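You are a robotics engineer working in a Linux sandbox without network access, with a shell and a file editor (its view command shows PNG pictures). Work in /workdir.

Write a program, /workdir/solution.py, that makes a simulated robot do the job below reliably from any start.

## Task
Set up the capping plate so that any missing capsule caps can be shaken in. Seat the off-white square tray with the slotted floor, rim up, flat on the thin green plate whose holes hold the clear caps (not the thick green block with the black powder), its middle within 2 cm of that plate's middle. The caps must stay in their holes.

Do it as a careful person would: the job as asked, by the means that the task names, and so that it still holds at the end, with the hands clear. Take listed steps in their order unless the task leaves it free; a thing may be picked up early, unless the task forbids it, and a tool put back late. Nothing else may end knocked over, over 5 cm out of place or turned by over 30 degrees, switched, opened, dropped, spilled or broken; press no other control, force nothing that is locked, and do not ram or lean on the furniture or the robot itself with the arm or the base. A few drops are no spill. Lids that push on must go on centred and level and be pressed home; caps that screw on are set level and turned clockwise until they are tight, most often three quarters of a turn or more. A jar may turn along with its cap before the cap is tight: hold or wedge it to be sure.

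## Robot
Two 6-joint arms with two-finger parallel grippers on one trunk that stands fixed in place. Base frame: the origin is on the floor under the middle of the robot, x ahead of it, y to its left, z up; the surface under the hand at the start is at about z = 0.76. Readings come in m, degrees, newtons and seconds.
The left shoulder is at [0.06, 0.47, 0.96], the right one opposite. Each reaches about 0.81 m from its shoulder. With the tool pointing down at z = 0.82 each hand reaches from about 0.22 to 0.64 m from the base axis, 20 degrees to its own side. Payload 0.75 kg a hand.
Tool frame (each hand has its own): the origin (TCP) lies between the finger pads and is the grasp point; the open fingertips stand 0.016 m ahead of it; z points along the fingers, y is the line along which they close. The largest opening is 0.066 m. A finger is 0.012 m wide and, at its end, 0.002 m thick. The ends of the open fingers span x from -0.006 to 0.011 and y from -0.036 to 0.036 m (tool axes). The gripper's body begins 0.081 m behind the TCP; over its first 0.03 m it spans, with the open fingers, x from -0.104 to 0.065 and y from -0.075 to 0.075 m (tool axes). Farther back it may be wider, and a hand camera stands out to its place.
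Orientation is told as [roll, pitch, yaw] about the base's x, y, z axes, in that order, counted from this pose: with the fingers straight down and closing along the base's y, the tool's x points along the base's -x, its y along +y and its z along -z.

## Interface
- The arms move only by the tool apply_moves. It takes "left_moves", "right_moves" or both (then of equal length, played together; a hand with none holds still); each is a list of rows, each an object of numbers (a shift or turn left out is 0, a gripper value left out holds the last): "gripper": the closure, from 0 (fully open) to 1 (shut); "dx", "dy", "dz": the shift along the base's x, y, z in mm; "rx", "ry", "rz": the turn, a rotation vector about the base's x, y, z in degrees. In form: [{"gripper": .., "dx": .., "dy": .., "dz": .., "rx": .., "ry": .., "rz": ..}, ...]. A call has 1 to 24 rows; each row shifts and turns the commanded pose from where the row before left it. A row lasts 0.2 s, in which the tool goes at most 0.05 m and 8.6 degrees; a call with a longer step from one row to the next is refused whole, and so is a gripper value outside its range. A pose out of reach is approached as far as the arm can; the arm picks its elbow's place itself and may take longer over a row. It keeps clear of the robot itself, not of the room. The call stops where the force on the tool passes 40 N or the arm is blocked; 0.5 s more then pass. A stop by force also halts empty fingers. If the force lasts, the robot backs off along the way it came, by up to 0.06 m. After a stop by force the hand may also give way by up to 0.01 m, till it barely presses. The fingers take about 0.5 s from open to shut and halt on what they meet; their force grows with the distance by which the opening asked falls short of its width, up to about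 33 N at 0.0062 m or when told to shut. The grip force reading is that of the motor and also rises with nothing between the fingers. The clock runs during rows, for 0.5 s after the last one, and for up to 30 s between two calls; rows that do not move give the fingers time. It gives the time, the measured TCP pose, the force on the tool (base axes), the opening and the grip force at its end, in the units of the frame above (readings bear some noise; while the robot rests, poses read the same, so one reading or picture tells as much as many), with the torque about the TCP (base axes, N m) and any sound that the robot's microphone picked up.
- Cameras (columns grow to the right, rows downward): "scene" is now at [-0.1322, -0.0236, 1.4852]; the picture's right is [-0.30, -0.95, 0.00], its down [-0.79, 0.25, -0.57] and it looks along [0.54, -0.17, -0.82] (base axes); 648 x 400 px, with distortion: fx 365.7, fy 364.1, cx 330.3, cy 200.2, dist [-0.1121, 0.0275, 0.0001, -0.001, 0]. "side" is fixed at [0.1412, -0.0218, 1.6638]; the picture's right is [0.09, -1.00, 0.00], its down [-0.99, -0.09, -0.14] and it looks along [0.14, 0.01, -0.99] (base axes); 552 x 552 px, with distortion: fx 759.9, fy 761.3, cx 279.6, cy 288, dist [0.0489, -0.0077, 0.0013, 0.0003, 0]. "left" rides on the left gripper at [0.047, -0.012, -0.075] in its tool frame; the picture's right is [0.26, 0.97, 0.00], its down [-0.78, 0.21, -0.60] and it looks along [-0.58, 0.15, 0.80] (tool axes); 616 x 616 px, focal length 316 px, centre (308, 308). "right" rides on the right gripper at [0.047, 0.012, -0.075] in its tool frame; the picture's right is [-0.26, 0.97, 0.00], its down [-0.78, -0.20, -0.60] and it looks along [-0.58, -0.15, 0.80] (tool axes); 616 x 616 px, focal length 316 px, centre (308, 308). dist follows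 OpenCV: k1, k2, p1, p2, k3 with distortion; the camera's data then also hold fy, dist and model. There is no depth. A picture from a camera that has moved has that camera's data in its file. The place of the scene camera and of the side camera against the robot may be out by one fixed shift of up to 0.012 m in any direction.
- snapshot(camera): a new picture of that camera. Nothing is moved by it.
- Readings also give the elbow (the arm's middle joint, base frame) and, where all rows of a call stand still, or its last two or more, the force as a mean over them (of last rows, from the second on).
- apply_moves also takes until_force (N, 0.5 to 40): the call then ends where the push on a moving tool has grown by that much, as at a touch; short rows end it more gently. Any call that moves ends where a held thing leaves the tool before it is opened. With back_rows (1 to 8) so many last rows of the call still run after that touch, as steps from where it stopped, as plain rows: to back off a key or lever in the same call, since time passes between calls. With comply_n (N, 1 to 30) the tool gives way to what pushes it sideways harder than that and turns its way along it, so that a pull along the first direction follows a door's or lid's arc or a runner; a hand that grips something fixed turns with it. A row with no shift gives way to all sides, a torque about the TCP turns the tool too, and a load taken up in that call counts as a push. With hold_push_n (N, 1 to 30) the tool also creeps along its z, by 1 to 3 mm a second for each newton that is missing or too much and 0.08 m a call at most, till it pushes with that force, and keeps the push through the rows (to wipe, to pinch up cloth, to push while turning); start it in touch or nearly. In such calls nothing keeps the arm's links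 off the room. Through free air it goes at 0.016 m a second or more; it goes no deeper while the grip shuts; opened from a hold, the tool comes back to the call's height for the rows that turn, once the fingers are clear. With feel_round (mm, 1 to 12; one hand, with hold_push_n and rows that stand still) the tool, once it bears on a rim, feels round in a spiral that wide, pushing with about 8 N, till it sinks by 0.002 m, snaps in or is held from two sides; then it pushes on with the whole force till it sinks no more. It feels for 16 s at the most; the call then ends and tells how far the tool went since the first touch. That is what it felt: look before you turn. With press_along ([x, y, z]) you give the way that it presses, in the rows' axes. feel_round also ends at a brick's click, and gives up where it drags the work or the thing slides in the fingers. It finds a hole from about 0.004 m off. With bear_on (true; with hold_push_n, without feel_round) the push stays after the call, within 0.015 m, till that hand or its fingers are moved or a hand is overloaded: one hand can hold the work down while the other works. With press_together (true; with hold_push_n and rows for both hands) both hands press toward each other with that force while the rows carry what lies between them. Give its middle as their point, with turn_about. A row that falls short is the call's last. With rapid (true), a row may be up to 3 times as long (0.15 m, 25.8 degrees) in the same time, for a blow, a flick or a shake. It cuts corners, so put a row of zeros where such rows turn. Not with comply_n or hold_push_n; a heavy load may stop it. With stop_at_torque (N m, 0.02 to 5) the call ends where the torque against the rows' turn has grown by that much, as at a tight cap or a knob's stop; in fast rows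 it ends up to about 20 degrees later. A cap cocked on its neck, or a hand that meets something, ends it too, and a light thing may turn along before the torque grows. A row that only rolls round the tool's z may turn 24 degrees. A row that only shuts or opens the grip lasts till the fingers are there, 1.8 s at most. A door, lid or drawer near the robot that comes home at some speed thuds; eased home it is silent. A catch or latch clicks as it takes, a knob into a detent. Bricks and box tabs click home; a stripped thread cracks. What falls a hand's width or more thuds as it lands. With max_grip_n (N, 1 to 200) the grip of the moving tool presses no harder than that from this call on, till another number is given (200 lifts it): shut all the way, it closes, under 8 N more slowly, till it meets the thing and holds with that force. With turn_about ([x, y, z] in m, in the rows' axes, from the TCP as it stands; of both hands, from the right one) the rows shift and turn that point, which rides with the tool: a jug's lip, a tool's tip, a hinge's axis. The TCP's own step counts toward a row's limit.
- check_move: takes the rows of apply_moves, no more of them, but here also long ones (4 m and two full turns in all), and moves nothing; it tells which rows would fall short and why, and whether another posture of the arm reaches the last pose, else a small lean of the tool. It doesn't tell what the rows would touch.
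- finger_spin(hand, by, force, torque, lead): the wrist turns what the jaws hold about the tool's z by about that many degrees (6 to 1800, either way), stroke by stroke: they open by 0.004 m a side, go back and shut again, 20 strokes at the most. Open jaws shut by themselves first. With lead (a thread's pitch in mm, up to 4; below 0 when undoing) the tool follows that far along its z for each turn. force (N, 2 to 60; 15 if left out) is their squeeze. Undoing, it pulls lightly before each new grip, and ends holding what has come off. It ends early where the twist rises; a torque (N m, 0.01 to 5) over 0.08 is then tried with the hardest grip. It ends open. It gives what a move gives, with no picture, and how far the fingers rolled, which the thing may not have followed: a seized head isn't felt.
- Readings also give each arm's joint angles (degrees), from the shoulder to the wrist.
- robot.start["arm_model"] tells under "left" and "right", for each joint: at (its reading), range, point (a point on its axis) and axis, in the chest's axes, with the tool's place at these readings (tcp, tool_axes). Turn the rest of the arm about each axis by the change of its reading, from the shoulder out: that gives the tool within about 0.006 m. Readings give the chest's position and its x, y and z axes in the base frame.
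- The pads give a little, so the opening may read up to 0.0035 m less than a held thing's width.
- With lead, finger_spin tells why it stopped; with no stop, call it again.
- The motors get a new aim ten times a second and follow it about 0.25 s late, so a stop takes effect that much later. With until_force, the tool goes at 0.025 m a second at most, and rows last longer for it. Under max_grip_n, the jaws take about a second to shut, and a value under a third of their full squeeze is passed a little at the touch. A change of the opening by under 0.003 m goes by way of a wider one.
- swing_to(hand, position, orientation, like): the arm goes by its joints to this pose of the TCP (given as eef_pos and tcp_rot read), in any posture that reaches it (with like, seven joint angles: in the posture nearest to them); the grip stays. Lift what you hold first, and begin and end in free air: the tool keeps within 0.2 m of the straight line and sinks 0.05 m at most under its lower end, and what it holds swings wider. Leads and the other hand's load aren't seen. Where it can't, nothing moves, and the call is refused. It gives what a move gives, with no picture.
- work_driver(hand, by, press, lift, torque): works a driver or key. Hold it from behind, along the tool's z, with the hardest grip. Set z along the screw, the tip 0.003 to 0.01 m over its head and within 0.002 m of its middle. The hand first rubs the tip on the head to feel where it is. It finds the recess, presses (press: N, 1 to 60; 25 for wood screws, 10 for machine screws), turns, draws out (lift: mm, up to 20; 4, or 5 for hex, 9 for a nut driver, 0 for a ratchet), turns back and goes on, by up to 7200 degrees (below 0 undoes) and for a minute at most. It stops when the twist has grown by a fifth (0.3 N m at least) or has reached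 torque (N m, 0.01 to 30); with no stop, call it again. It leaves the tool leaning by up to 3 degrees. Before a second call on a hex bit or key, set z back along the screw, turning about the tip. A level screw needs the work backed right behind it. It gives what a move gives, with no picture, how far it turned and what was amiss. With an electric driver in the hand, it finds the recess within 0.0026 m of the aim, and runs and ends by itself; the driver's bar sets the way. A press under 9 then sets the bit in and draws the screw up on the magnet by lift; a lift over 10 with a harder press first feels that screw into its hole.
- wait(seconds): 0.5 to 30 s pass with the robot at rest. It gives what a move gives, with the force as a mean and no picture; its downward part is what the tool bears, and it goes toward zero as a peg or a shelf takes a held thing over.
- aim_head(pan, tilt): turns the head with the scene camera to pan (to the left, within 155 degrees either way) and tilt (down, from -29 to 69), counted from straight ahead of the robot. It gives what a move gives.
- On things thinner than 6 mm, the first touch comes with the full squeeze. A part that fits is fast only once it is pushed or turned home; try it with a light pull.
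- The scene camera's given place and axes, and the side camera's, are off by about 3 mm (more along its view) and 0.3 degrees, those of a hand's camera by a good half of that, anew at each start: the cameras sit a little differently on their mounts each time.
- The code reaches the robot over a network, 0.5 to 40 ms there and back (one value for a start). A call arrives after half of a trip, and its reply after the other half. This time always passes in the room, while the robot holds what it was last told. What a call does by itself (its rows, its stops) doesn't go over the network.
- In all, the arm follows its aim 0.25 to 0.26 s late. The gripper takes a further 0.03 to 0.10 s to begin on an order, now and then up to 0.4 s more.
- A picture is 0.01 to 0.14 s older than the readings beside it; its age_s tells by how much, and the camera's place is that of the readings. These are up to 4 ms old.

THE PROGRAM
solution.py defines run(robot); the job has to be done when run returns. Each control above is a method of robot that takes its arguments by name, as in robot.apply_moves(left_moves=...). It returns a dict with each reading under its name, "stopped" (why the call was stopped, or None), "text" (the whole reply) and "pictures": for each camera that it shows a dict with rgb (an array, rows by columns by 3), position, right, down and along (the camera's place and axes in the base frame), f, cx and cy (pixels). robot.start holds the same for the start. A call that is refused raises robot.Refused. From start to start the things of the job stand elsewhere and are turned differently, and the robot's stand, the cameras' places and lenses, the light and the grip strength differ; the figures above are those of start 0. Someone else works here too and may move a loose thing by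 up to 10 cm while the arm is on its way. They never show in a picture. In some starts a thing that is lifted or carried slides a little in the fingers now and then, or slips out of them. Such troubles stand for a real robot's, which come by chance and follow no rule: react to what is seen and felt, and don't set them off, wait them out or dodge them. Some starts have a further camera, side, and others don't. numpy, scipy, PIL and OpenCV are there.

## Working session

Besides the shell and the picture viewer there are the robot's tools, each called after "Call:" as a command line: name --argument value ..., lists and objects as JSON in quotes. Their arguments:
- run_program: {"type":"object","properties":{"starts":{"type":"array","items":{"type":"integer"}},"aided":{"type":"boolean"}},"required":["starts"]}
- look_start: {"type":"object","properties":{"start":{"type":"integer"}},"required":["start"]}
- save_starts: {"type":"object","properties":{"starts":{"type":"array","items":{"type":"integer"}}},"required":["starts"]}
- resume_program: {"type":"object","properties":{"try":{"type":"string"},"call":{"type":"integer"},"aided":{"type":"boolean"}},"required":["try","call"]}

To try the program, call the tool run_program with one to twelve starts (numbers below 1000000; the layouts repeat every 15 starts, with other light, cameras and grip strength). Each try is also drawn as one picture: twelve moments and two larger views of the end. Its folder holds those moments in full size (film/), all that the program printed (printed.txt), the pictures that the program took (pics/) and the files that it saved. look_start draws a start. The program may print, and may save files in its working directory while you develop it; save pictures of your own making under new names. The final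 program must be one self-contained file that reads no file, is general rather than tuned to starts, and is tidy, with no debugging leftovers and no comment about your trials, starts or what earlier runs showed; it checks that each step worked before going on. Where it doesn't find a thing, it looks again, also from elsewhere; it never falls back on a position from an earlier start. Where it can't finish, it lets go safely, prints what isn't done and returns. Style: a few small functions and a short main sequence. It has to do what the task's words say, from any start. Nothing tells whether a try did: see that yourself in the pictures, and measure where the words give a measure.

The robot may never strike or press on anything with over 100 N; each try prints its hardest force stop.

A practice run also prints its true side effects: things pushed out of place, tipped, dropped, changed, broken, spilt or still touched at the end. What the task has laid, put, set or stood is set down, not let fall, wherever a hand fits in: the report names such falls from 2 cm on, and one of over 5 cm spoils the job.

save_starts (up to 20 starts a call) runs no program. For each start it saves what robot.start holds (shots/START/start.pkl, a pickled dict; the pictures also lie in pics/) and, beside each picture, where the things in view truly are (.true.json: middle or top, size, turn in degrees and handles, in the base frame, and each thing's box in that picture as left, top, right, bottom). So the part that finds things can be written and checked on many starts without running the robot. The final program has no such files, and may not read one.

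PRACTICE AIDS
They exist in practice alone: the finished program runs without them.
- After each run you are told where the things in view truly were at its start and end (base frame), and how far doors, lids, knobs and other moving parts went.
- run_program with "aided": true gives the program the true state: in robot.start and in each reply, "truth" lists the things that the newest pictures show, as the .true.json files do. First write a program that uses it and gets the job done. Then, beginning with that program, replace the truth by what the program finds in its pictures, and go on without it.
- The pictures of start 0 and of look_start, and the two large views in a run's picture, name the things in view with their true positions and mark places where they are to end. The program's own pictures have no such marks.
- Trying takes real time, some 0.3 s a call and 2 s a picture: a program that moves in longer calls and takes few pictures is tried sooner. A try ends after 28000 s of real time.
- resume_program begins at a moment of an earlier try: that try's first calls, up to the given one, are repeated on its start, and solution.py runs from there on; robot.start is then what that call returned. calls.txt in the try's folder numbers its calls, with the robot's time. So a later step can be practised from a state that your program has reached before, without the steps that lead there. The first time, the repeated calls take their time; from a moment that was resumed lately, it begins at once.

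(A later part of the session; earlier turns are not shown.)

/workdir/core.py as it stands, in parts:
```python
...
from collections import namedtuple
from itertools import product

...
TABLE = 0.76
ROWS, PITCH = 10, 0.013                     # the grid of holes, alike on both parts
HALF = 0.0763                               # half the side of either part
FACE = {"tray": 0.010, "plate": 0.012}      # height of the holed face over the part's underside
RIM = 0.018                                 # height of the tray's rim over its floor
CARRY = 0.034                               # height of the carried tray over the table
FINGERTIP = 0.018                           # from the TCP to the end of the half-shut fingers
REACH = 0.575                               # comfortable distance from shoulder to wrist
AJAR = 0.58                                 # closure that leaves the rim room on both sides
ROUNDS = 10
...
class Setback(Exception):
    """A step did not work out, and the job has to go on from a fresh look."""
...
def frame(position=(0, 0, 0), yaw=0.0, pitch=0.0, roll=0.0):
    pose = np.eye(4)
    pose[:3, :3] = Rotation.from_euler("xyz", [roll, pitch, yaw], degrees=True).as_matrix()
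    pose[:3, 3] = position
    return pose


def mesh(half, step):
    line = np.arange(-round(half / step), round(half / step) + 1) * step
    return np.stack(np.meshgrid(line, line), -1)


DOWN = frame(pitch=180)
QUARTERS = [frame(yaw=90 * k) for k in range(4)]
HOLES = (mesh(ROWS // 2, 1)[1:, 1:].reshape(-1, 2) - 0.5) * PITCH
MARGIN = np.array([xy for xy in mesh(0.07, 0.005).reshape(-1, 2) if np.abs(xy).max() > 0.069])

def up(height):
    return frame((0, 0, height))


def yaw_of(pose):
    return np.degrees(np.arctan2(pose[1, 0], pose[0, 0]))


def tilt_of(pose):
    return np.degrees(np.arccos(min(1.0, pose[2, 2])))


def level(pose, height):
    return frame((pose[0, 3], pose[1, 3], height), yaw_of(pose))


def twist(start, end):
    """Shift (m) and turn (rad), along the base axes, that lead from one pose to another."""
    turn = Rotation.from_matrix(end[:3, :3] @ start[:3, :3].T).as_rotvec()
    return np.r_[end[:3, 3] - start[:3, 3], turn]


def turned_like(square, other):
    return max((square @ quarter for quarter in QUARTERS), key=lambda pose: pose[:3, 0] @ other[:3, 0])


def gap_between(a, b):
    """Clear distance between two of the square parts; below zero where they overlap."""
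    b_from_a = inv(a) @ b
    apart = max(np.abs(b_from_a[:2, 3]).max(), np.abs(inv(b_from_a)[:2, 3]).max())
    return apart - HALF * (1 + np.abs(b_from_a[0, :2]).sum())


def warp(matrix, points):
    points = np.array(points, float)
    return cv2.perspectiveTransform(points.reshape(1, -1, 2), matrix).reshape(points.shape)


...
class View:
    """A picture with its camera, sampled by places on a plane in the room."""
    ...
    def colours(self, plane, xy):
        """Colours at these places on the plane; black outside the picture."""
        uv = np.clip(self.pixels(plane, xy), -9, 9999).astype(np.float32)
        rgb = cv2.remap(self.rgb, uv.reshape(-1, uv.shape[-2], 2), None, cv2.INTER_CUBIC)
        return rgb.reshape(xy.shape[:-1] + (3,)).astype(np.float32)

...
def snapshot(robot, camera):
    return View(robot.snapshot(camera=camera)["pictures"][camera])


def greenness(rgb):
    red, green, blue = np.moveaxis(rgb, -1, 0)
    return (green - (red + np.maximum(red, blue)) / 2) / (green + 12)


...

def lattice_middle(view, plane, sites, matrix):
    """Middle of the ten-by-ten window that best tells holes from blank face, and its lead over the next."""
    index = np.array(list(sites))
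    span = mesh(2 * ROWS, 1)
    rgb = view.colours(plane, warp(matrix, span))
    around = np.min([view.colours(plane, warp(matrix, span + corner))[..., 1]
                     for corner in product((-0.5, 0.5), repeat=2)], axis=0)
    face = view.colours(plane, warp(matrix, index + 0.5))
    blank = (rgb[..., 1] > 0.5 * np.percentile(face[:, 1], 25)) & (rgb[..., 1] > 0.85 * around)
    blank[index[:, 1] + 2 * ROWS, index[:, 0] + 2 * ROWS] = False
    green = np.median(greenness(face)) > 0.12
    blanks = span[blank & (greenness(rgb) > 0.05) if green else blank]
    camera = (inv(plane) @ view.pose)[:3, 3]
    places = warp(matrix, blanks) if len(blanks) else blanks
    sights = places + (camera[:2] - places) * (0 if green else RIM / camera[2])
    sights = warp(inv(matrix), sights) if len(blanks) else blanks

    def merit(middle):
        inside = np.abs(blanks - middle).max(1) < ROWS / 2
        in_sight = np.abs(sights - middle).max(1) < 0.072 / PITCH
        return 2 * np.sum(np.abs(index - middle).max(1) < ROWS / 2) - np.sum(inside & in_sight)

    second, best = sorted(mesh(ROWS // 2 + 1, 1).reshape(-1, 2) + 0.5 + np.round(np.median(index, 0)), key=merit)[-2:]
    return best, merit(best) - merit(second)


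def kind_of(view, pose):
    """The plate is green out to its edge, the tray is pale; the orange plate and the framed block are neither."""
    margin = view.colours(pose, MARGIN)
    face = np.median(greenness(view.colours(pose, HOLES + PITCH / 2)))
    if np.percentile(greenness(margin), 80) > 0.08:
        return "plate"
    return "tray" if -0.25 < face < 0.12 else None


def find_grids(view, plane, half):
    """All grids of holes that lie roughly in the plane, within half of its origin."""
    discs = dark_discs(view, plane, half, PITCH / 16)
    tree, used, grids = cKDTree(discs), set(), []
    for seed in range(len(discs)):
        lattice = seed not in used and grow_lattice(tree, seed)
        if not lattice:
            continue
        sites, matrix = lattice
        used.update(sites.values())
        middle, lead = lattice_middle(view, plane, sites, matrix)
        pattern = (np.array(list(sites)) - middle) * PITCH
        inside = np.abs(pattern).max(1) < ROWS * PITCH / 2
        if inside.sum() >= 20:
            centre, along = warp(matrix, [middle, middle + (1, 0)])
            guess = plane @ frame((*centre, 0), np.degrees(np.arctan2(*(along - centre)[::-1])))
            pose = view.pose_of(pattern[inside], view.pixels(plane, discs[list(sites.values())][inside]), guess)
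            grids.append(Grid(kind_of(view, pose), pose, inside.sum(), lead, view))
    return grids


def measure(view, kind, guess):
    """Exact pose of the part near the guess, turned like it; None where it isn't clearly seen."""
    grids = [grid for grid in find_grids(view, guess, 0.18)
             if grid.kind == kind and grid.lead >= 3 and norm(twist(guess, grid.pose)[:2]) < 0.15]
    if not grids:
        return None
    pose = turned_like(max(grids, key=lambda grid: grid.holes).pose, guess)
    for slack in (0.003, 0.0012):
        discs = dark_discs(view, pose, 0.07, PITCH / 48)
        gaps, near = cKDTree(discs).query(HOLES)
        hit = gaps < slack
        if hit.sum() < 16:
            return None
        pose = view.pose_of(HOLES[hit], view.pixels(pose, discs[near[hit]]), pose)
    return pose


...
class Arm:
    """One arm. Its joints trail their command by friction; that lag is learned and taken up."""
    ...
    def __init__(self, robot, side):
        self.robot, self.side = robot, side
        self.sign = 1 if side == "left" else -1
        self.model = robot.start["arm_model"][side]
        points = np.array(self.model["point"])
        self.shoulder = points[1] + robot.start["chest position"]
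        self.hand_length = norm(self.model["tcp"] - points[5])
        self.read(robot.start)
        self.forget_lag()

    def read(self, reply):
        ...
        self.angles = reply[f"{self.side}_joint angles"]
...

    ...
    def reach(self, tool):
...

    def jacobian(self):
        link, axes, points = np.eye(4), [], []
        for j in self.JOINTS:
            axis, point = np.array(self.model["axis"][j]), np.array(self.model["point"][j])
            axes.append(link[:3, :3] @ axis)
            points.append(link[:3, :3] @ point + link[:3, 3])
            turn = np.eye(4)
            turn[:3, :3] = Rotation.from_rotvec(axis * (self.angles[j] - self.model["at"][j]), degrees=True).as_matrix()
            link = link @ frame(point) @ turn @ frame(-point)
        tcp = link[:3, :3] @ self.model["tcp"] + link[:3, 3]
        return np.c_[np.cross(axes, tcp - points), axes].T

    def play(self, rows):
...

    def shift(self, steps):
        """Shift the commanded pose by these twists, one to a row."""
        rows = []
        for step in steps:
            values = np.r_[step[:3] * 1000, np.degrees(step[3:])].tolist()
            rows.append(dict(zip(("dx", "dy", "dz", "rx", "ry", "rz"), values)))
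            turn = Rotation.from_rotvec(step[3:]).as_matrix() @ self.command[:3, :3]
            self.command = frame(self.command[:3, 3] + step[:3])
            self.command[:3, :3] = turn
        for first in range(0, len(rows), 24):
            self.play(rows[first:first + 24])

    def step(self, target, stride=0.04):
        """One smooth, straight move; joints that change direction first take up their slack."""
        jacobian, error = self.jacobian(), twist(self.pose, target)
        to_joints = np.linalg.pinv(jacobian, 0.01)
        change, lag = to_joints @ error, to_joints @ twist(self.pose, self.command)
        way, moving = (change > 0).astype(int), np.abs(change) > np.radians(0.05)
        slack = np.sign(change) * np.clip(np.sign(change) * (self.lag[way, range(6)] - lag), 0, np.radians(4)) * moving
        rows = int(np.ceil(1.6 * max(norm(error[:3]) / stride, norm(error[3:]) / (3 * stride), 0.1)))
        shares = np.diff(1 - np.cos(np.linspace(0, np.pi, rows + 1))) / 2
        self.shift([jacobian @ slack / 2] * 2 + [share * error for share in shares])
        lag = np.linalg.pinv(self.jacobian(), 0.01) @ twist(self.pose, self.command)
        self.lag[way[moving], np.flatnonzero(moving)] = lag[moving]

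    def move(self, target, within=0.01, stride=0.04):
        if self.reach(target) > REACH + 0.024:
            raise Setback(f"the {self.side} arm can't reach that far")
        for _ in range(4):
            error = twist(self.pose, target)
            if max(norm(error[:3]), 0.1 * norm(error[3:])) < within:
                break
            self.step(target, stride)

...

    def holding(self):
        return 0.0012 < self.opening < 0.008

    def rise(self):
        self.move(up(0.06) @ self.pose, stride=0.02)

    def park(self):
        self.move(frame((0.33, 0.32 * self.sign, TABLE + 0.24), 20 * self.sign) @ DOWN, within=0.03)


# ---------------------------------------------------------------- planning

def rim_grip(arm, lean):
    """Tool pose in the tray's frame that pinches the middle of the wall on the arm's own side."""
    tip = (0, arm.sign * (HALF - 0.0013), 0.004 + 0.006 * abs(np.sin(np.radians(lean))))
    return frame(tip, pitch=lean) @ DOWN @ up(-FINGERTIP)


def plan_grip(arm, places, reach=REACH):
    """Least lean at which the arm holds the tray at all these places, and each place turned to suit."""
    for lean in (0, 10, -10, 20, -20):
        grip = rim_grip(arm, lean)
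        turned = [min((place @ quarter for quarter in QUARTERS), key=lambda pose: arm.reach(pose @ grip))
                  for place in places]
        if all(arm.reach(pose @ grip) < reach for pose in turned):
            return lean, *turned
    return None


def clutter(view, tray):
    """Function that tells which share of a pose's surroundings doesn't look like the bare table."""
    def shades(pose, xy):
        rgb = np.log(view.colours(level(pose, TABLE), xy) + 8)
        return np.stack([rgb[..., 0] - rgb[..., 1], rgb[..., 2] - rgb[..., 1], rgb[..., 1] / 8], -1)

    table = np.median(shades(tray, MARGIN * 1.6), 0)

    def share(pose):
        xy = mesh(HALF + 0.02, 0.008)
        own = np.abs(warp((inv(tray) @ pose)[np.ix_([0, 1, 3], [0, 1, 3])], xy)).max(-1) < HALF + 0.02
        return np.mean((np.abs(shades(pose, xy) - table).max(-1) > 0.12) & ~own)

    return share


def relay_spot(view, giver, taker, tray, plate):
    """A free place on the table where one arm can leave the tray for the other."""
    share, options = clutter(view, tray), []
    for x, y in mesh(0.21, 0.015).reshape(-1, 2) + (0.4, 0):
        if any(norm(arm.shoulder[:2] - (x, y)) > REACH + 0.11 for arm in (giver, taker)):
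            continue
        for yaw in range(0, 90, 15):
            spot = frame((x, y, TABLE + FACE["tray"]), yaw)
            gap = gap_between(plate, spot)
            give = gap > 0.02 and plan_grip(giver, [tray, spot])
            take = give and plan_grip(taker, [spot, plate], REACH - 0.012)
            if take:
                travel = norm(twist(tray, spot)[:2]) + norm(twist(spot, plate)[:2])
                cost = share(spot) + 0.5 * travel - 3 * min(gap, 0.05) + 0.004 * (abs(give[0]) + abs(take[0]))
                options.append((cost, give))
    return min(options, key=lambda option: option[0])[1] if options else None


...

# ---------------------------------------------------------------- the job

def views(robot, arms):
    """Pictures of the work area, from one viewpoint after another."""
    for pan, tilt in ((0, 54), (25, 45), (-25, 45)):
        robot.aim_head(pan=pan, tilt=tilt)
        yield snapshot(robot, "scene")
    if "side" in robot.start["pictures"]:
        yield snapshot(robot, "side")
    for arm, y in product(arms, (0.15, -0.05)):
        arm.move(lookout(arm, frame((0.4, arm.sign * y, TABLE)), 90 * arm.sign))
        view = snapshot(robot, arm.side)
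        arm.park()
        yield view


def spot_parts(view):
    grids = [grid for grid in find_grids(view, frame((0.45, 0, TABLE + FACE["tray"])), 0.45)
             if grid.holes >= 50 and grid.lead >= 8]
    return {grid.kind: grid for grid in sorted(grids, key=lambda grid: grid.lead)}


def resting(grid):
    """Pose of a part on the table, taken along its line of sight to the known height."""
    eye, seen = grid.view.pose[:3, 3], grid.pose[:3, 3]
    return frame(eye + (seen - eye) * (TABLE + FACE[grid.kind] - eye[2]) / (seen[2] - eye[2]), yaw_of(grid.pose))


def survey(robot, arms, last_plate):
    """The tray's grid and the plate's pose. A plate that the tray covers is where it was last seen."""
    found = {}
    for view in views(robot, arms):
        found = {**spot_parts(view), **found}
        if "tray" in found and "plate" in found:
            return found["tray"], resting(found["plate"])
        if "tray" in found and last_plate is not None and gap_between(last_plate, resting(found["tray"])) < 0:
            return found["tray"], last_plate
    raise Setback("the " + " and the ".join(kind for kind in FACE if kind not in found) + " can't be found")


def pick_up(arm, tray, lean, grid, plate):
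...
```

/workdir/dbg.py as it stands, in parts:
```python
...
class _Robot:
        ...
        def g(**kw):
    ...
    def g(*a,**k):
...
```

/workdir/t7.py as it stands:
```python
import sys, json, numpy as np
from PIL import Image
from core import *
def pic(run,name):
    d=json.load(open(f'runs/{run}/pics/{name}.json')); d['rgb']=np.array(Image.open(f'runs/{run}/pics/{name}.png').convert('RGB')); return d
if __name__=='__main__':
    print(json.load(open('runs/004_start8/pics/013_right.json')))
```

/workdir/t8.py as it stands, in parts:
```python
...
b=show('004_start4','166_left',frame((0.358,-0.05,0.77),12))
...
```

View /workdir/view/watch.png

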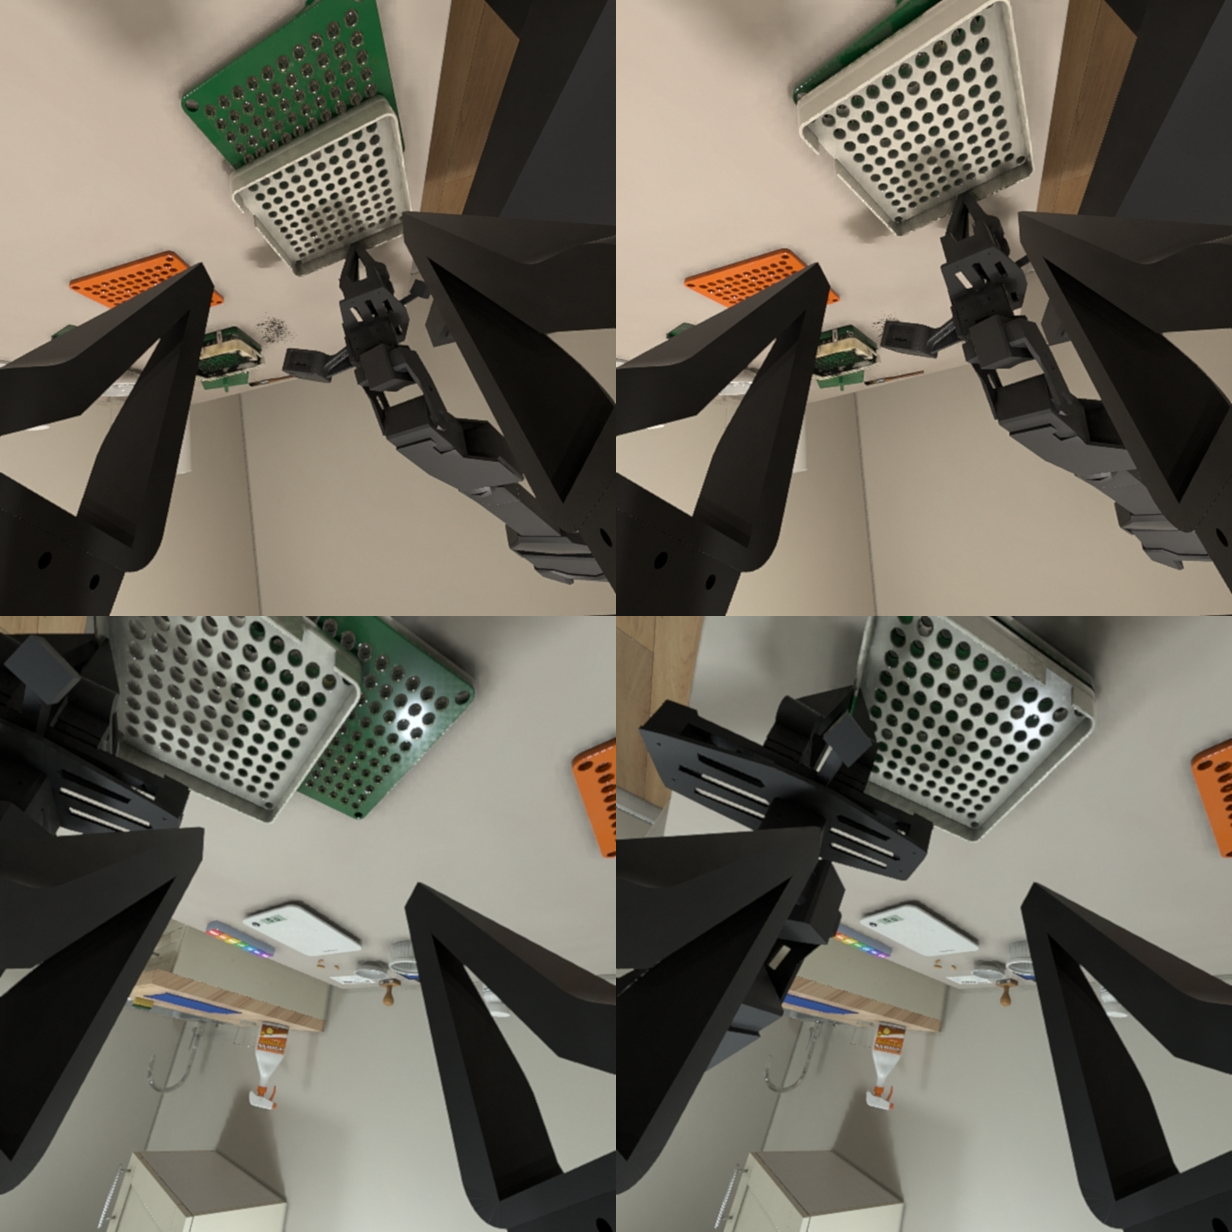

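View /workdir/view/scenes.png

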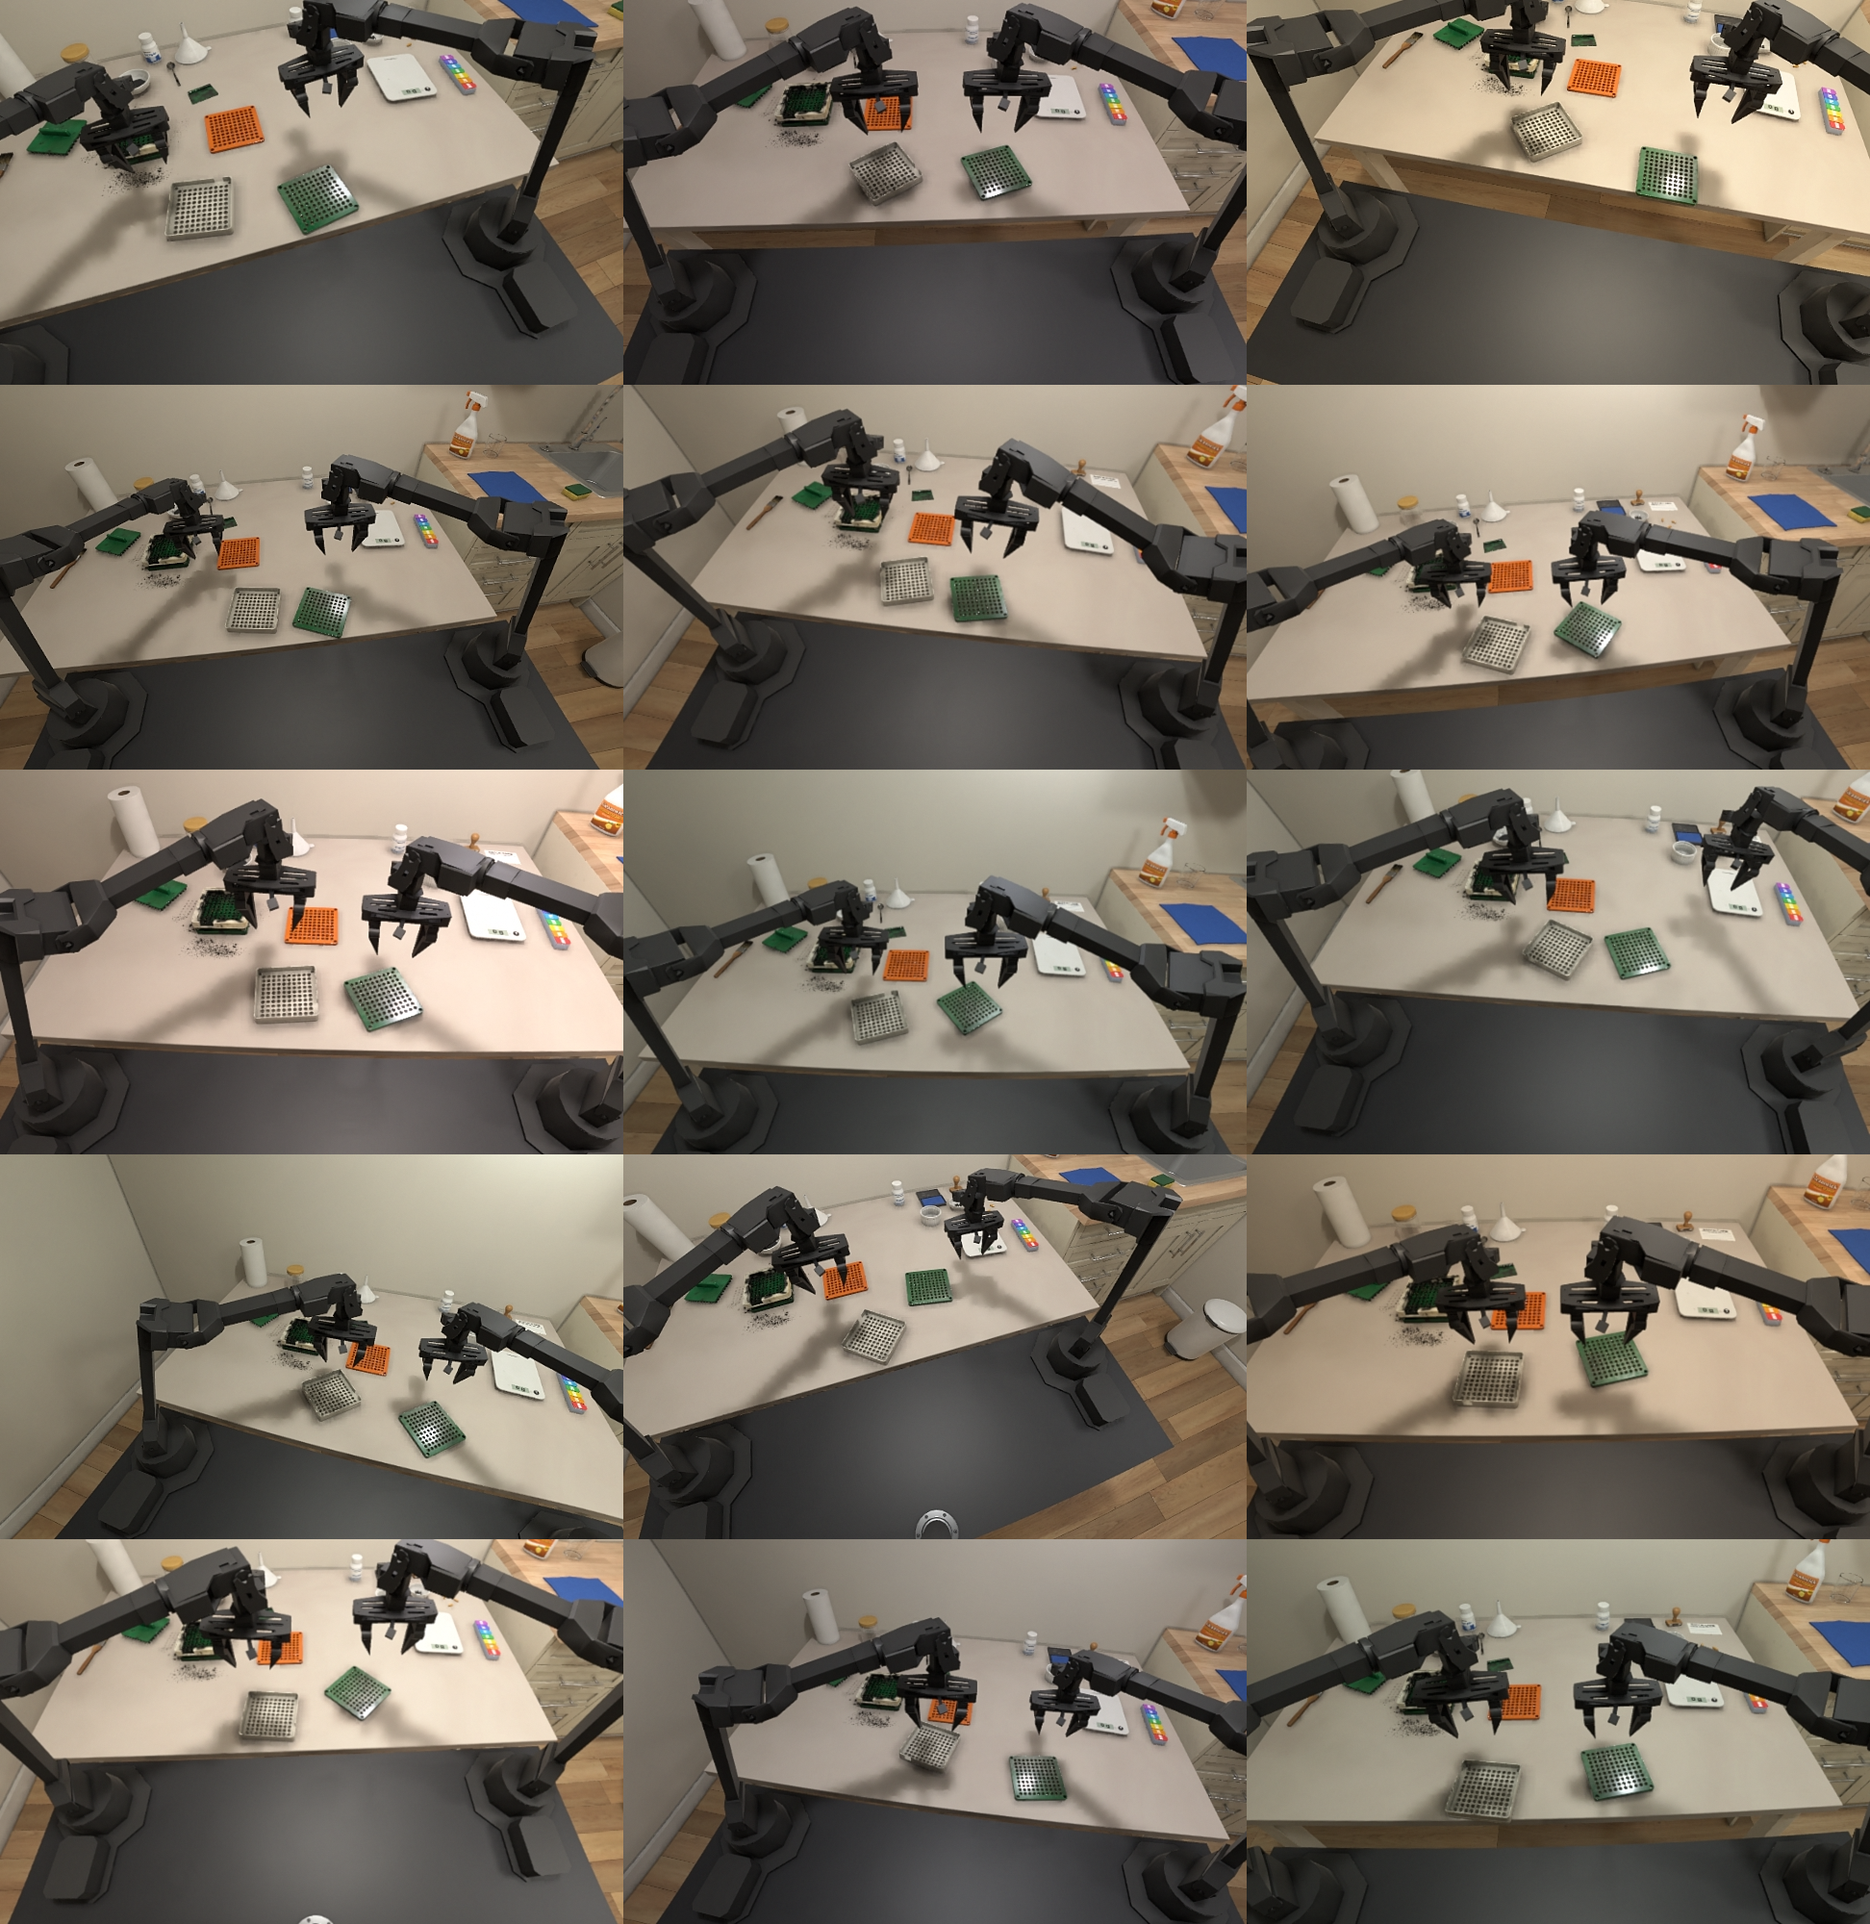

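```bash
cd /workdir; python3 - <<'E'
s=open('core.py').read()
def rep(a,b,cnt=1):
    global s
    assert s.count(a)>=1,a
    s=s.replace(a,b,cnt)
def between(a,b,new):
    global s
    i=s.index(a); j=s.index(b,i) if b else len(s)
    s=s[:i]+new+s[j:]
rep("CARRY = 0.034 ","CARRY = 0.036 ")
rep("MARGIN = np.array(","CORNER_HOLES = np.array(list(product((-0.068, 0.068), repeat=2)))\nMARGIN = np.array(")
rep('''def turned_like(square''','''def moved(pose, by):
    result = frame(pose[:3, 3] + by[:3])
    result[:3, :3] = Rotation.from_rotvec(by[3:]).as_matrix() @ pose[:3, :3]
    return result


def distance(a, b):
    return norm(a[:2, 3] - b[:2, 3])


def turned_like(square''')
between("def lattice_middle(","def kind_of(",'''def blank_sites(view, plane, index, matrix):
    """Lattice sites that show plain face, and for each the site where its line of sight passes the rim's height."""
    span = mesh(2 * ROWS, 1)
    rgb = view.colours(plane, warp(matrix, span))
    around = np.min([view.colours(plane, warp(matrix, span + corner))[..., 1]
                     for corner in product((-0.5, 0.5), repeat=2)], axis=0)
    face = view.colours(plane, warp(matrix, index + 0.5))
    blank = (rgb[..., 1] > 0.5 * np.percentile(face[:, 1], 25)) & (rgb[..., 1] > 0.85 * around)
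    blank[index[:, 1] + 2 * ROWS, index[:, 0] + 2 * ROWS] = False
    if np.median(greenness(face)) > 0.12:
        blank &= greenness(rgb) > 0.05
        return span[blank], span[blank]
    camera, places = (inv(plane) @ view.pose)[:3, 3], warp(matrix, span)
    return span[blank], warp(inv(matrix), places + (camera[:2] - places) * RIM / camera[2])[blank]


def lattice_middle(view, plane, tree, index, matrix):
    """Middle of the ten-by-ten window that best fits what is seen, and its lead over the next."""
    blanks, sights = blank_sites(view, plane, index, matrix)

    def merit(middle):
        holes = np.abs(index - middle).max(1) < ROWS / 2
        misses = (np.abs(blanks - middle).max(1) < ROWS / 2) & (np.abs(sights - middle).max(1) < 0.072 / PITCH)
        corners = tree.query(warp(matrix, middle + CORNER_HOLES / PITCH))[0] < 0.003
        expected = norm(warp(matrix, middle)) < PITCH / 2
        return 2 * holes.sum() - misses.sum() + 3 * corners.sum() + 3 * expected

    second, best = sorted(mesh(ROWS // 2 + 1, 1).reshape(-1, 2) + 0.5 + np.round(np.median(index, 0)), key=merit)[-2:]
    return best, merit(best) - merit(second)


''')
rep('''        middle, lead = lattice_middle(view, plane, sites, matrix)
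        pattern = (np.array(list(sites)) - middle) * PITCH
''','''        index = np.array(list(sites))
        middle, lead = lattice_middle(view, plane, tree, index, matrix)
        pattern = (index - middle) * PITCH
''')
rep("grid.lead >= 3 and norm(twist(guess, grid.pose)[:2]) < 0.15]","grid.lead >= 3 and distance(guess, grid.pose) < 0.15]")
rep('''        self.hand_length = norm(self.model["tcp"] - points[5])
''','''        self.hand_length = norm(self.model["tcp"] - points[5])
        self.looks = count()
''')
rep("from itertools import product","from itertools import count, product")
rep('''    def jacobian(self):''','''    def bearing(self, pose):
        return np.degrees(np.arctan2(*(pose[:3, 3] - self.shoulder)[1::-1]))

    def jacobian(self):''')
between("    def shift(self, steps):","    def step(",'''    def shift(self, steps):
        """Shift the commanded pose by these twists, one to a row."""
        rows = []
        for step in steps:
            values = np.r_[step[:3] * 1000, np.degrees(step[3:])].tolist()
            rows.append(dict(zip(("dx", "dy", "dz", "rx", "ry", "rz"), values)))
            self.command = moved(self.command, step)
        for first in range(0, len(rows), 24):
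            self.play(rows[first:first + 24])

''')
rep('''        jacobian, error = self.jacobian(), twist(self.pose, target)
''','''        if self.reach(target) > REACH + 0.024:
            raise Setback(f"the {self.side} arm can't reach that far")
        jacobian, error = self.jacobian(), twist(self.pose, target)
''')
rep('''stride=0.04):
        if self.reach(target) > REACH + 0.024:
            raise Setback(f"the {self.side} arm can't reach that far")
        for _ in range(4):''','''stride=0.04):
        for _ in range(4):''')
between("    def holding(self):","# ---------------------------------------------------------------- planning",'''    def holding(self):
        return 0.0012 < self.opening < 0.008

    def let_go(self):
        self.grip(AJAR)
        self.step(up(0.06) @ self.pose, 0.02)

    def park(self):
        if self.pose[2, 3] < TABLE + 0.08:
            self.let_go()
        self.move(frame((0.33, 0.32 * self.sign, TABLE + 0.24), 20 * self.sign) @ DOWN, within=0.03)

    def look_at(self, target):
        """A picture of the target, clear of the fingers; each call takes another viewpoint."""
        tools = [frame(target[:3, 3], self.bearing(target) + swing * self.sign, -slant) @ frame((0, 0, span), pitch=11)
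                 @ DOWN @ frame((-0.047, 0, 0.075))
                 for slant, span in ((36, 0.31), (42, 0.33), (48, 0.37), (54, 0.42)) for swing in (-10, -30, 10)]
        tools = [tool for tool in tools if self.reach(tool) < REACH] or tools[-3:]
        self.grip(0)
        self.move(tools[next(self.looks) % len(tools)])
        return snapshot(self.robot, self.side)

    def locate(self, kind, guess):
        """Pose of the part by this hand's camera, from where it stands."""
        for _ in range(2):
            pose = measure(snapshot(self.robot, self.side), kind, guess)
            if pose is not None:
                return pose
        raise Setback(f"the {self.side} hand can't see the {kind}")


class Load:
    """The tray in a hand. The arm's readings are a little off; the error seen at the pick-up is allowed for."""

    def __init__(self, arm, seen, origin):
        self.arm, self.origin = arm, origin
        self.grip = inv(seen) @ arm.pose
        self.error = twist(origin @ self.grip, arm.pose)

    def tool_at(self, place, height):
        tool = level(place, TABLE + height + FACE["tray"]) @ self.grip
        swing = frame(yaw=self.arm.bearing(tool) - self.arm.bearing(self.origin @ self.grip))
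        return moved(tool, np.r_[self.error[:3], swing[:3, :3] @ self.error[3:]])

    def check(self):
        if not self.arm.holding():
            raise Setback("the tray has slipped out of the fingers")

    def at_height(self, height):
        return up(self.tool_at(self.origin, height)[2, 3] - self.arm.pose[2, 3]) @ self.arm.pose

    def carry(self, place):
        """Lift the tray and bring it over that place in short, level legs."""
        self.arm.move(self.at_height(CARRY), 0.005, 0.02)
        start = self.arm.pose @ inv(self.grip)
        way = twist(start, self.tool_at(place, CARRY) @ inv(self.grip))
        legs = int(max(norm(way[:3]) / 0.04, norm(way[3:]) / 0.3)) + 1
        for leg in range(1, legs + 1):
            self.check()
            self.arm.move(moved(start, way * leg / legs) @ self.grip, 0.005, 0.03)
        self.check()

    def nudge(self, change):
        """Move the tray by this much in its own frame."""
        self.arm.step(self.arm.pose @ inv(self.grip) @ change @ self.grip, 0.015)
        self.check()

    def set_down(self):
        for height in (0.01, 0.0):
            self.arm.step(self.at_height(height), 0.015)
        self.arm.let_go()


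''')
between("def plan_grip(","def clutter(",'''def plan_grip(arm, places, reach=REACH):
    """Least lean at which the arm holds the tray at all these places, and each place turned to suit."""
    for lean in (0, 10, -10, 20, -20):
        grip = rim_grip(arm, lean)
        options = [[place @ quarter for quarter in QUARTERS if arm.reach(place @ quarter @ grip) < reach]
                   for place in places]
        if all(options):
            return lean, *(max(turns, key=lambda pose: pose[1, 1]) for turns in options)
    return None


''')
between("def relay_spot(","# ---------------------------------------------------------------- the job",'''def free_spot(grid, plate, yaws, effort):
    """The best place on the bare table for the tray, clear of the plate; effort is infinite where it won't do."""
    tray = resting(grid)
    share = clutter(grid.view, tray)

    def cost(spot):
        gap = gap_between(plate, spot)
        work = effort(spot) if gap > 0.02 else np.inf
        return work if work == np.inf else work + share(spot) + 0.5 * distance(tray, spot) - 3 * min(gap, 0.05)

    spots = [frame((x, y, TABLE + FACE["tray"]), yaw) for x, y in mesh(0.21, 0.015).reshape(-1, 2) + (0.4, 0) for yaw in yaws]
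    costs = [cost(spot) for spot in spots]
    if min(costs) == np.inf:
        raise Setback("there is no free place for the tray within reach")
    return spots[np.argmin(costs)]


def relay_spot(giver, taker, grid, plate):
    """A place where one arm can leave the tray for the other."""
    tray = resting(grid)

    def effort(spot):
        near = all(norm(arm.shoulder[:2] - spot[:2, 3]) < REACH + 0.11 for arm in (giver, taker))
        give = near and plan_grip(giver, [tray, spot])
        take = give and plan_grip(taker, [spot, plate], REACH - 0.012)
        return 0.5 * distance(spot, plate) + 0.004 * (abs(give[0]) + abs(take[0])) if take else np.inf

    return free_spot(grid, plate, range(0, 90, 15), effort)


''')
between("# ---------------------------------------------------------------- the job",None,'''# ---------------------------------------------------------------- the job

def views(robot, arms):
    """Pictures of the work area, from one viewpoint after another."""
    for pan, tilt in ((0, 54), (25, 45), (-25, 45)):
        robot.aim_head(pan=pan, tilt=tilt)
        yield snapshot(robot, "scene")
    if "side" in robot.start["pictures"]:
        yield snapshot(robot, "side")
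    for arm, y in product(arms, (0.15, -0.05)):
        view = arm.look_at(frame((0.4, arm.sign * y, TABLE)))
        arm.park()
        yield view


def survey(robot, arms, plate):
    """The tray's grid and the plate's pose. A plate that the tray hides is where it was last seen."""
    found = {}
    for view in views(robot, arms):
        found = {**spot_parts(view), **found}
        if "tray" in found and "plate" in found:
            return found["tray"], resting(found["plate"])
        if "tray" in found and plate is not None and distance(plate, resting(found["tray"])) < 2 * HALF:
            return found["tray"], plate
    raise Setback("the " + " and the ".join(kind for kind in FACE if kind not in found) + " can't be found")


def pick_up(arm, lean, tray, grid, plate):
    """Pinch the rim of the tray, found anew by the hand's own camera, and lift it."""
    grip, seen = rim_grip(arm, lean), tray
    arm.grip(0)
    for height, within in ((0.085, 0.01), (0.04, 0.004), (0.04, 0.002)):
        arm.move(seen @ grip @ up(-height), within)
        seen = arm.locate("tray", seen)
        if distance(tray, seen) > 0.05:
            raise Setback("the tray has been moved")
    arm.grip(AJAR)
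    arm.move(seen @ grip @ up(-0.012), 0.003, 0.015)
    arm.move(seen @ grip, 0.002, 0.01)
    arm.grip(1)
    if not arm.holding():
        raise Setback("the fingers missed the rim")
    origin = turned_like(grid.pose, tray)
    raised = FACE["plate"] if distance(tray, plate) < HALF else HALF * np.sin(np.radians(tilt_of(origin)))
    origin[:3, 3] = tray[:3, 3] + (0, 0, raised)
    return Load(arm, seen, origin)


def sight_plate(load, watcher, plate):
    """Hold the tray aside while the other hand measures the plate. Returns the tray's goal as that hand sees it."""
    load.carry(frame((0, 0.09 * load.arm.sign, 0)) @ plate)
    for _ in range(3):
        seen = measure(watcher.look_at(plate), "plate", plate)
        if seen is not None:
            return seen @ up(FACE["tray"])
    raise Setback("the plate is no longer where it was seen")


def seat(load, watcher, plate):
    """Steer the tray onto the plate and let go. Returns its pose as seen from its goal."""
    goal = sight_plate(load, watcher, plate)
    load.carry(plate)
    off = inv(goal) @ watcher.locate("tray", goal @ up(CARRY - FACE["plate"]))
    if norm(off[:2, 3]) > 0.045:
        raise Setback("the plate has been moved")
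    for allowed in np.linspace(0.001, 0.004, 30):
        error = twist(np.eye(4), off)
        miss = max(norm(error[:2]), HALF * norm(error[3:]))
        if miss < allowed + 0.0006 * (error[2] < 0.006):
            height = max(min(error[2] - 0.005, 0.009), 0)
        else:
            height = 0.009 if miss < 0.005 else 0.018
        load.nudge(inv(off) @ up(height))
        off = inv(goal) @ watcher.locate("tray", goal @ up(height))
        if height < 0.002 and off[2, 3] < 0.003 + allowed / 2:
            break
    load.arm.park()
    return inv(goal) @ watcher.locate("tray", goal)


def put_aside(load, other, grid, plate):
    """Set the tray down near where it came from, clear of the plate as that lies now."""
    arm = load.arm
    try:
        load.carry(load.origin)
        other.park()
        found = spot_parts(snapshot(arm.robot, "scene"))
        plate = resting(found["plate"]) if "plate" in found else plate
        load.carry(free_spot(grid, plate, [yaw_of(load.origin)],
                             lambda spot: 0 if arm.reach(spot @ load.grip) < REACH else np.inf))
    finally:
        if arm.holding():
            load.set_down()


def plan(arms, grid, plate):
    """The arm that takes the tray, the other, the lean, the tray's pose now and where it goes: the plate or a relay."""
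    tray = resting(grid)
    direct = [(arm, other, *grip) for arm, other in (arms, arms[::-1]) if (grip := plan_grip(arm, [tray, plate]))]
    if direct:
        return min(direct, key=lambda choice: abs(choice[2]))
    giver, taker = sorted(arms, key=lambda arm: arm.reach(tray @ DOWN))
    return giver, taker, *plan_grip(giver, [tray, relay_spot(giver, taker, grid, plate)])


def move_tray(arms, grid, plate):
    """Carry the tray onto the plate and return how far off it lies, or else into the other arm's reach."""
    arm, other, lean, start, goal = plan(arms, grid, plate)
    load = pick_up(arm, lean, start, grid, plate)
    try:
        load.carry(start)
        if distance(goal, plate) < HALF:
            return seat(load, other, goal)
        load.carry(goal)
        load.set_down()
        return None
    finally:
        if arm.holding():
            put_aside(load, other, grid, plate)


def is_seated(off, strict):
    """Strictly, the caps are in the tray's holes; otherwise the tray lies flat within the task's measure."""
    aside, height, tilt = (0.005, 0.0028, 1.5) if strict else (0.015, 0.006, 2.5)
    return norm(off[:2, 3]) < aside and abs(off[2, 3]) < height and tilt_of(off) < tilt


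def run(robot):
    arms = Arm(robot, "left"), Arm(robot, "right")
    plate, placings, seated = None, 0, False
    for rounds_left in range(ROUNDS, -1, -1):
        try:
            for arm in sorted(arms, key=lambda arm: arm.pose[2, 3]):
                arm.park()
            if seated or not rounds_left:
                break
            tray, plate = survey(robot, arms, plate)
            off = move_tray(arms, tray, plate)
            if off is not None:
                placings += 1
                seated = is_seated(off, strict=placings < 3 and rounds_left > 3)
        except (Setback, robot.Refused) as trouble:
            print(f"Looking again: {trouble}")
    print("The tray is seated on the capping plate." if seated else "Not done: the tray is not seated on the capping plate.")
''')
rep('''def measure(view, kind, guess):''','''def spot_parts(view):
    grids = [grid for grid in find_grids(view, frame((0.45, 0, TABLE + FACE["tray"])), 0.45)
             if grid.holes >= 50 and grid.lead >= 8]
    return {grid.kind: grid for grid in sorted(grids, key=lambda grid: grid.lead)}


def resting(grid):
    """Pose of a part on the table, taken along its line of sight to the known height."""
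    eye, seen = grid.view.pose[:3, 3], grid.pose[:3, 3]
    return frame(eye + (seen - eye) * (TABLE + FACE[grid.kind] - eye[2]) / (seen[2] - eye[2]), yaw_of(grid.pose))


def measure(view, kind, guess):''')
open('core.py','w').write(s)
E
cat > t6.py <<'E'
from core import *; from truth import load; import time,sys
class R: pass
for i in map(int,sys.argv[1:]):
    s,th,_=load(i); r=R(); r.start=s; arms=Arm(r,'left'),Arm(r,'right')
    t0=time.time(); v=View(s['pictures']['scene']); f=spot_parts(v); t1=time.time()
    tray,plate=resting(f['tray']),resting(f['plate'])
    e=[(tray[:2,3]-th['capsule shaker tray']['centre'][:2])*1000,(plate[:2,3]-th['capping plate face']['top'][:2])*1000]
    a,o,lean,st,go=plan(arms,f['tray'],plate); t2=time.time()
    al=[(g.kind,int(g.holes),int(g.lead)) for g in find_grids(v, frame((0.45, 0, 0.77)), 0.45)]
    print(i,al,np.round(e).tolist(),a.side,lean,round(yaw_of(st)),round(yaw_of(go)),'direct' if distance(go,plate)<HALF else ('relay',go[:2,3].round(3).tolist(),round(gap_between(plate,go),3),plan_grip(o,[go,plate])[0]),f'{t1-t0:.1f} {t2-t1:.1f}')
E
python3 t6.py $(seq 0 14); python3 t8.py
```

```text
0 [('plate', 100, 34), ('tray', 100, 34), (None, 100, 26)] [[0.0, 3.0], [2.0, 1.0]] right 20 -100 11 direct 1.6 0.0
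1 [('plate', 100, 42), ('tray', 100, 32), (None, 70, 8), ('plate', 42, 3)] [[6.0, 1.0], [7.0, -0.0]] left 0 32 -15 ('relay', [0.4, 0.06], np.float64(0.051), 0) 0.9 1.8
2 [('plate', 100, 39), ('tray', 100, 33), (None, 100, 26)] [[1.0, 8.0], [1.0, 6.0]] left 0 38 0 ('relay', [0.415, 0.06], np.float64(0.054), 10) 0.7 1.5
3 [('plate', 99, 36), ('tray', 100, 30), (None, 100, 29)] [[2.0, -1.0], [2.0, -3.0]] left 0 -9 66 direct 0.7 0.0
4 [('tray', 100, 33), ('plate', 99, 39), (None, 98, 26)] [[12.0, -0.0], [11.0, -2.0]] left 0 16 12 direct 0.7 0.0
5 [('tray', 100, 33), ('plate', 100, 42), (None, 99, 24)] [[7.0, -2.0], [7.0, -5.0]] left 0 -22 0 ('relay', [0.4, 0.075], np.float64(0.041), 10) 0.6 1.6
6 [('plate', 100, 42), ('tray', 100, 29), (None, 87, 23), (None, 57, 0)] [[6.0, 8.0], [7.0, 6.0]] right -10 6 22 direct 0.7 0.0
7 [('tray', 100, 31), ('plate', 99, 39), (None, 100, 29)] [[5.0, 1.0], [5.0, -2.0]] left 0 18 30 ('relay', [0.325, 0.09], np.float64(0.051), 0) 0.5 1.0
8 [('tray', 100, 32), ('plate', 100, 42), (None, 93, 21)] [[3.0, 0.0], [3.0, -2.0]] right 0 -26 19 direct 0.5 0.0
9 [('plate', 100, 42), ('tray', 100, 33), (None, 79, 12), ('plate', 21, 0)] [[9.0, 0.0], [8.0, -3.0]] left 0 41 -30 ('relay', [0.415, 0.045], np.float64(0.053), 0) 0.5 1.1
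10 [('tray', 100, 29), (None, 82, 14), ('plate', 100, 36), (None, 65, 1)] [[8.0, 8.0], [9.0, 6.0]] right 0 -39 -10 direct 0.6 0.0
11 [('tray', 100, 30), ('plate', 95, 33), (None, 53, 5), ('tray', 28, 2)] [[10.0, -11.0], [13.0, -15.0]] left 0 -3 -15 ('relay', [0.355, 0.09], np.float64(0.057), 0) 0.5 1.1
12 [('tray', 100, 31), ('plate', 100, 42), (None, 33, 5)] [[-3.0, 5.0], [-4.0, 4.0]] right -10 -6 45 direct 0.5 0.0
13 [('plate', 100, 41), ('tray', 100, 23), (None, 29, 1), ('plate', 36, 0)] [[7.0, -4.0], [5.0, -6.0]] left 0 -16 0 ('relay', [0.415, 0.0], np.float64(0.05), 0) 0.5 1.2
14 [('plate', 100, 39), ('tray', 100, 21), (None, 69, 16)] [[4.0, -8.0], [6.0, -12.0]] left 0 -8 0 ('relay', [0.37, 0.06], np.float64(0.049), 0) 0.7 1.3
004_start8 013_right [('tray', np.int64(49), np.int64(7), array([391. ,  65.4, 767.9])), ('plate', np.int64(25), np.int64(9), array([ 413.2, -158. ,  778. ]))]
004_start4 166_left [('tray', np.int64(67), np.int64(11), array([348.9, -44.1, 785.8]))]
004_start4 177_left [('tray', np.int64(58), np.int64(8), array([352.3, -43.4, 785. ]))]
```

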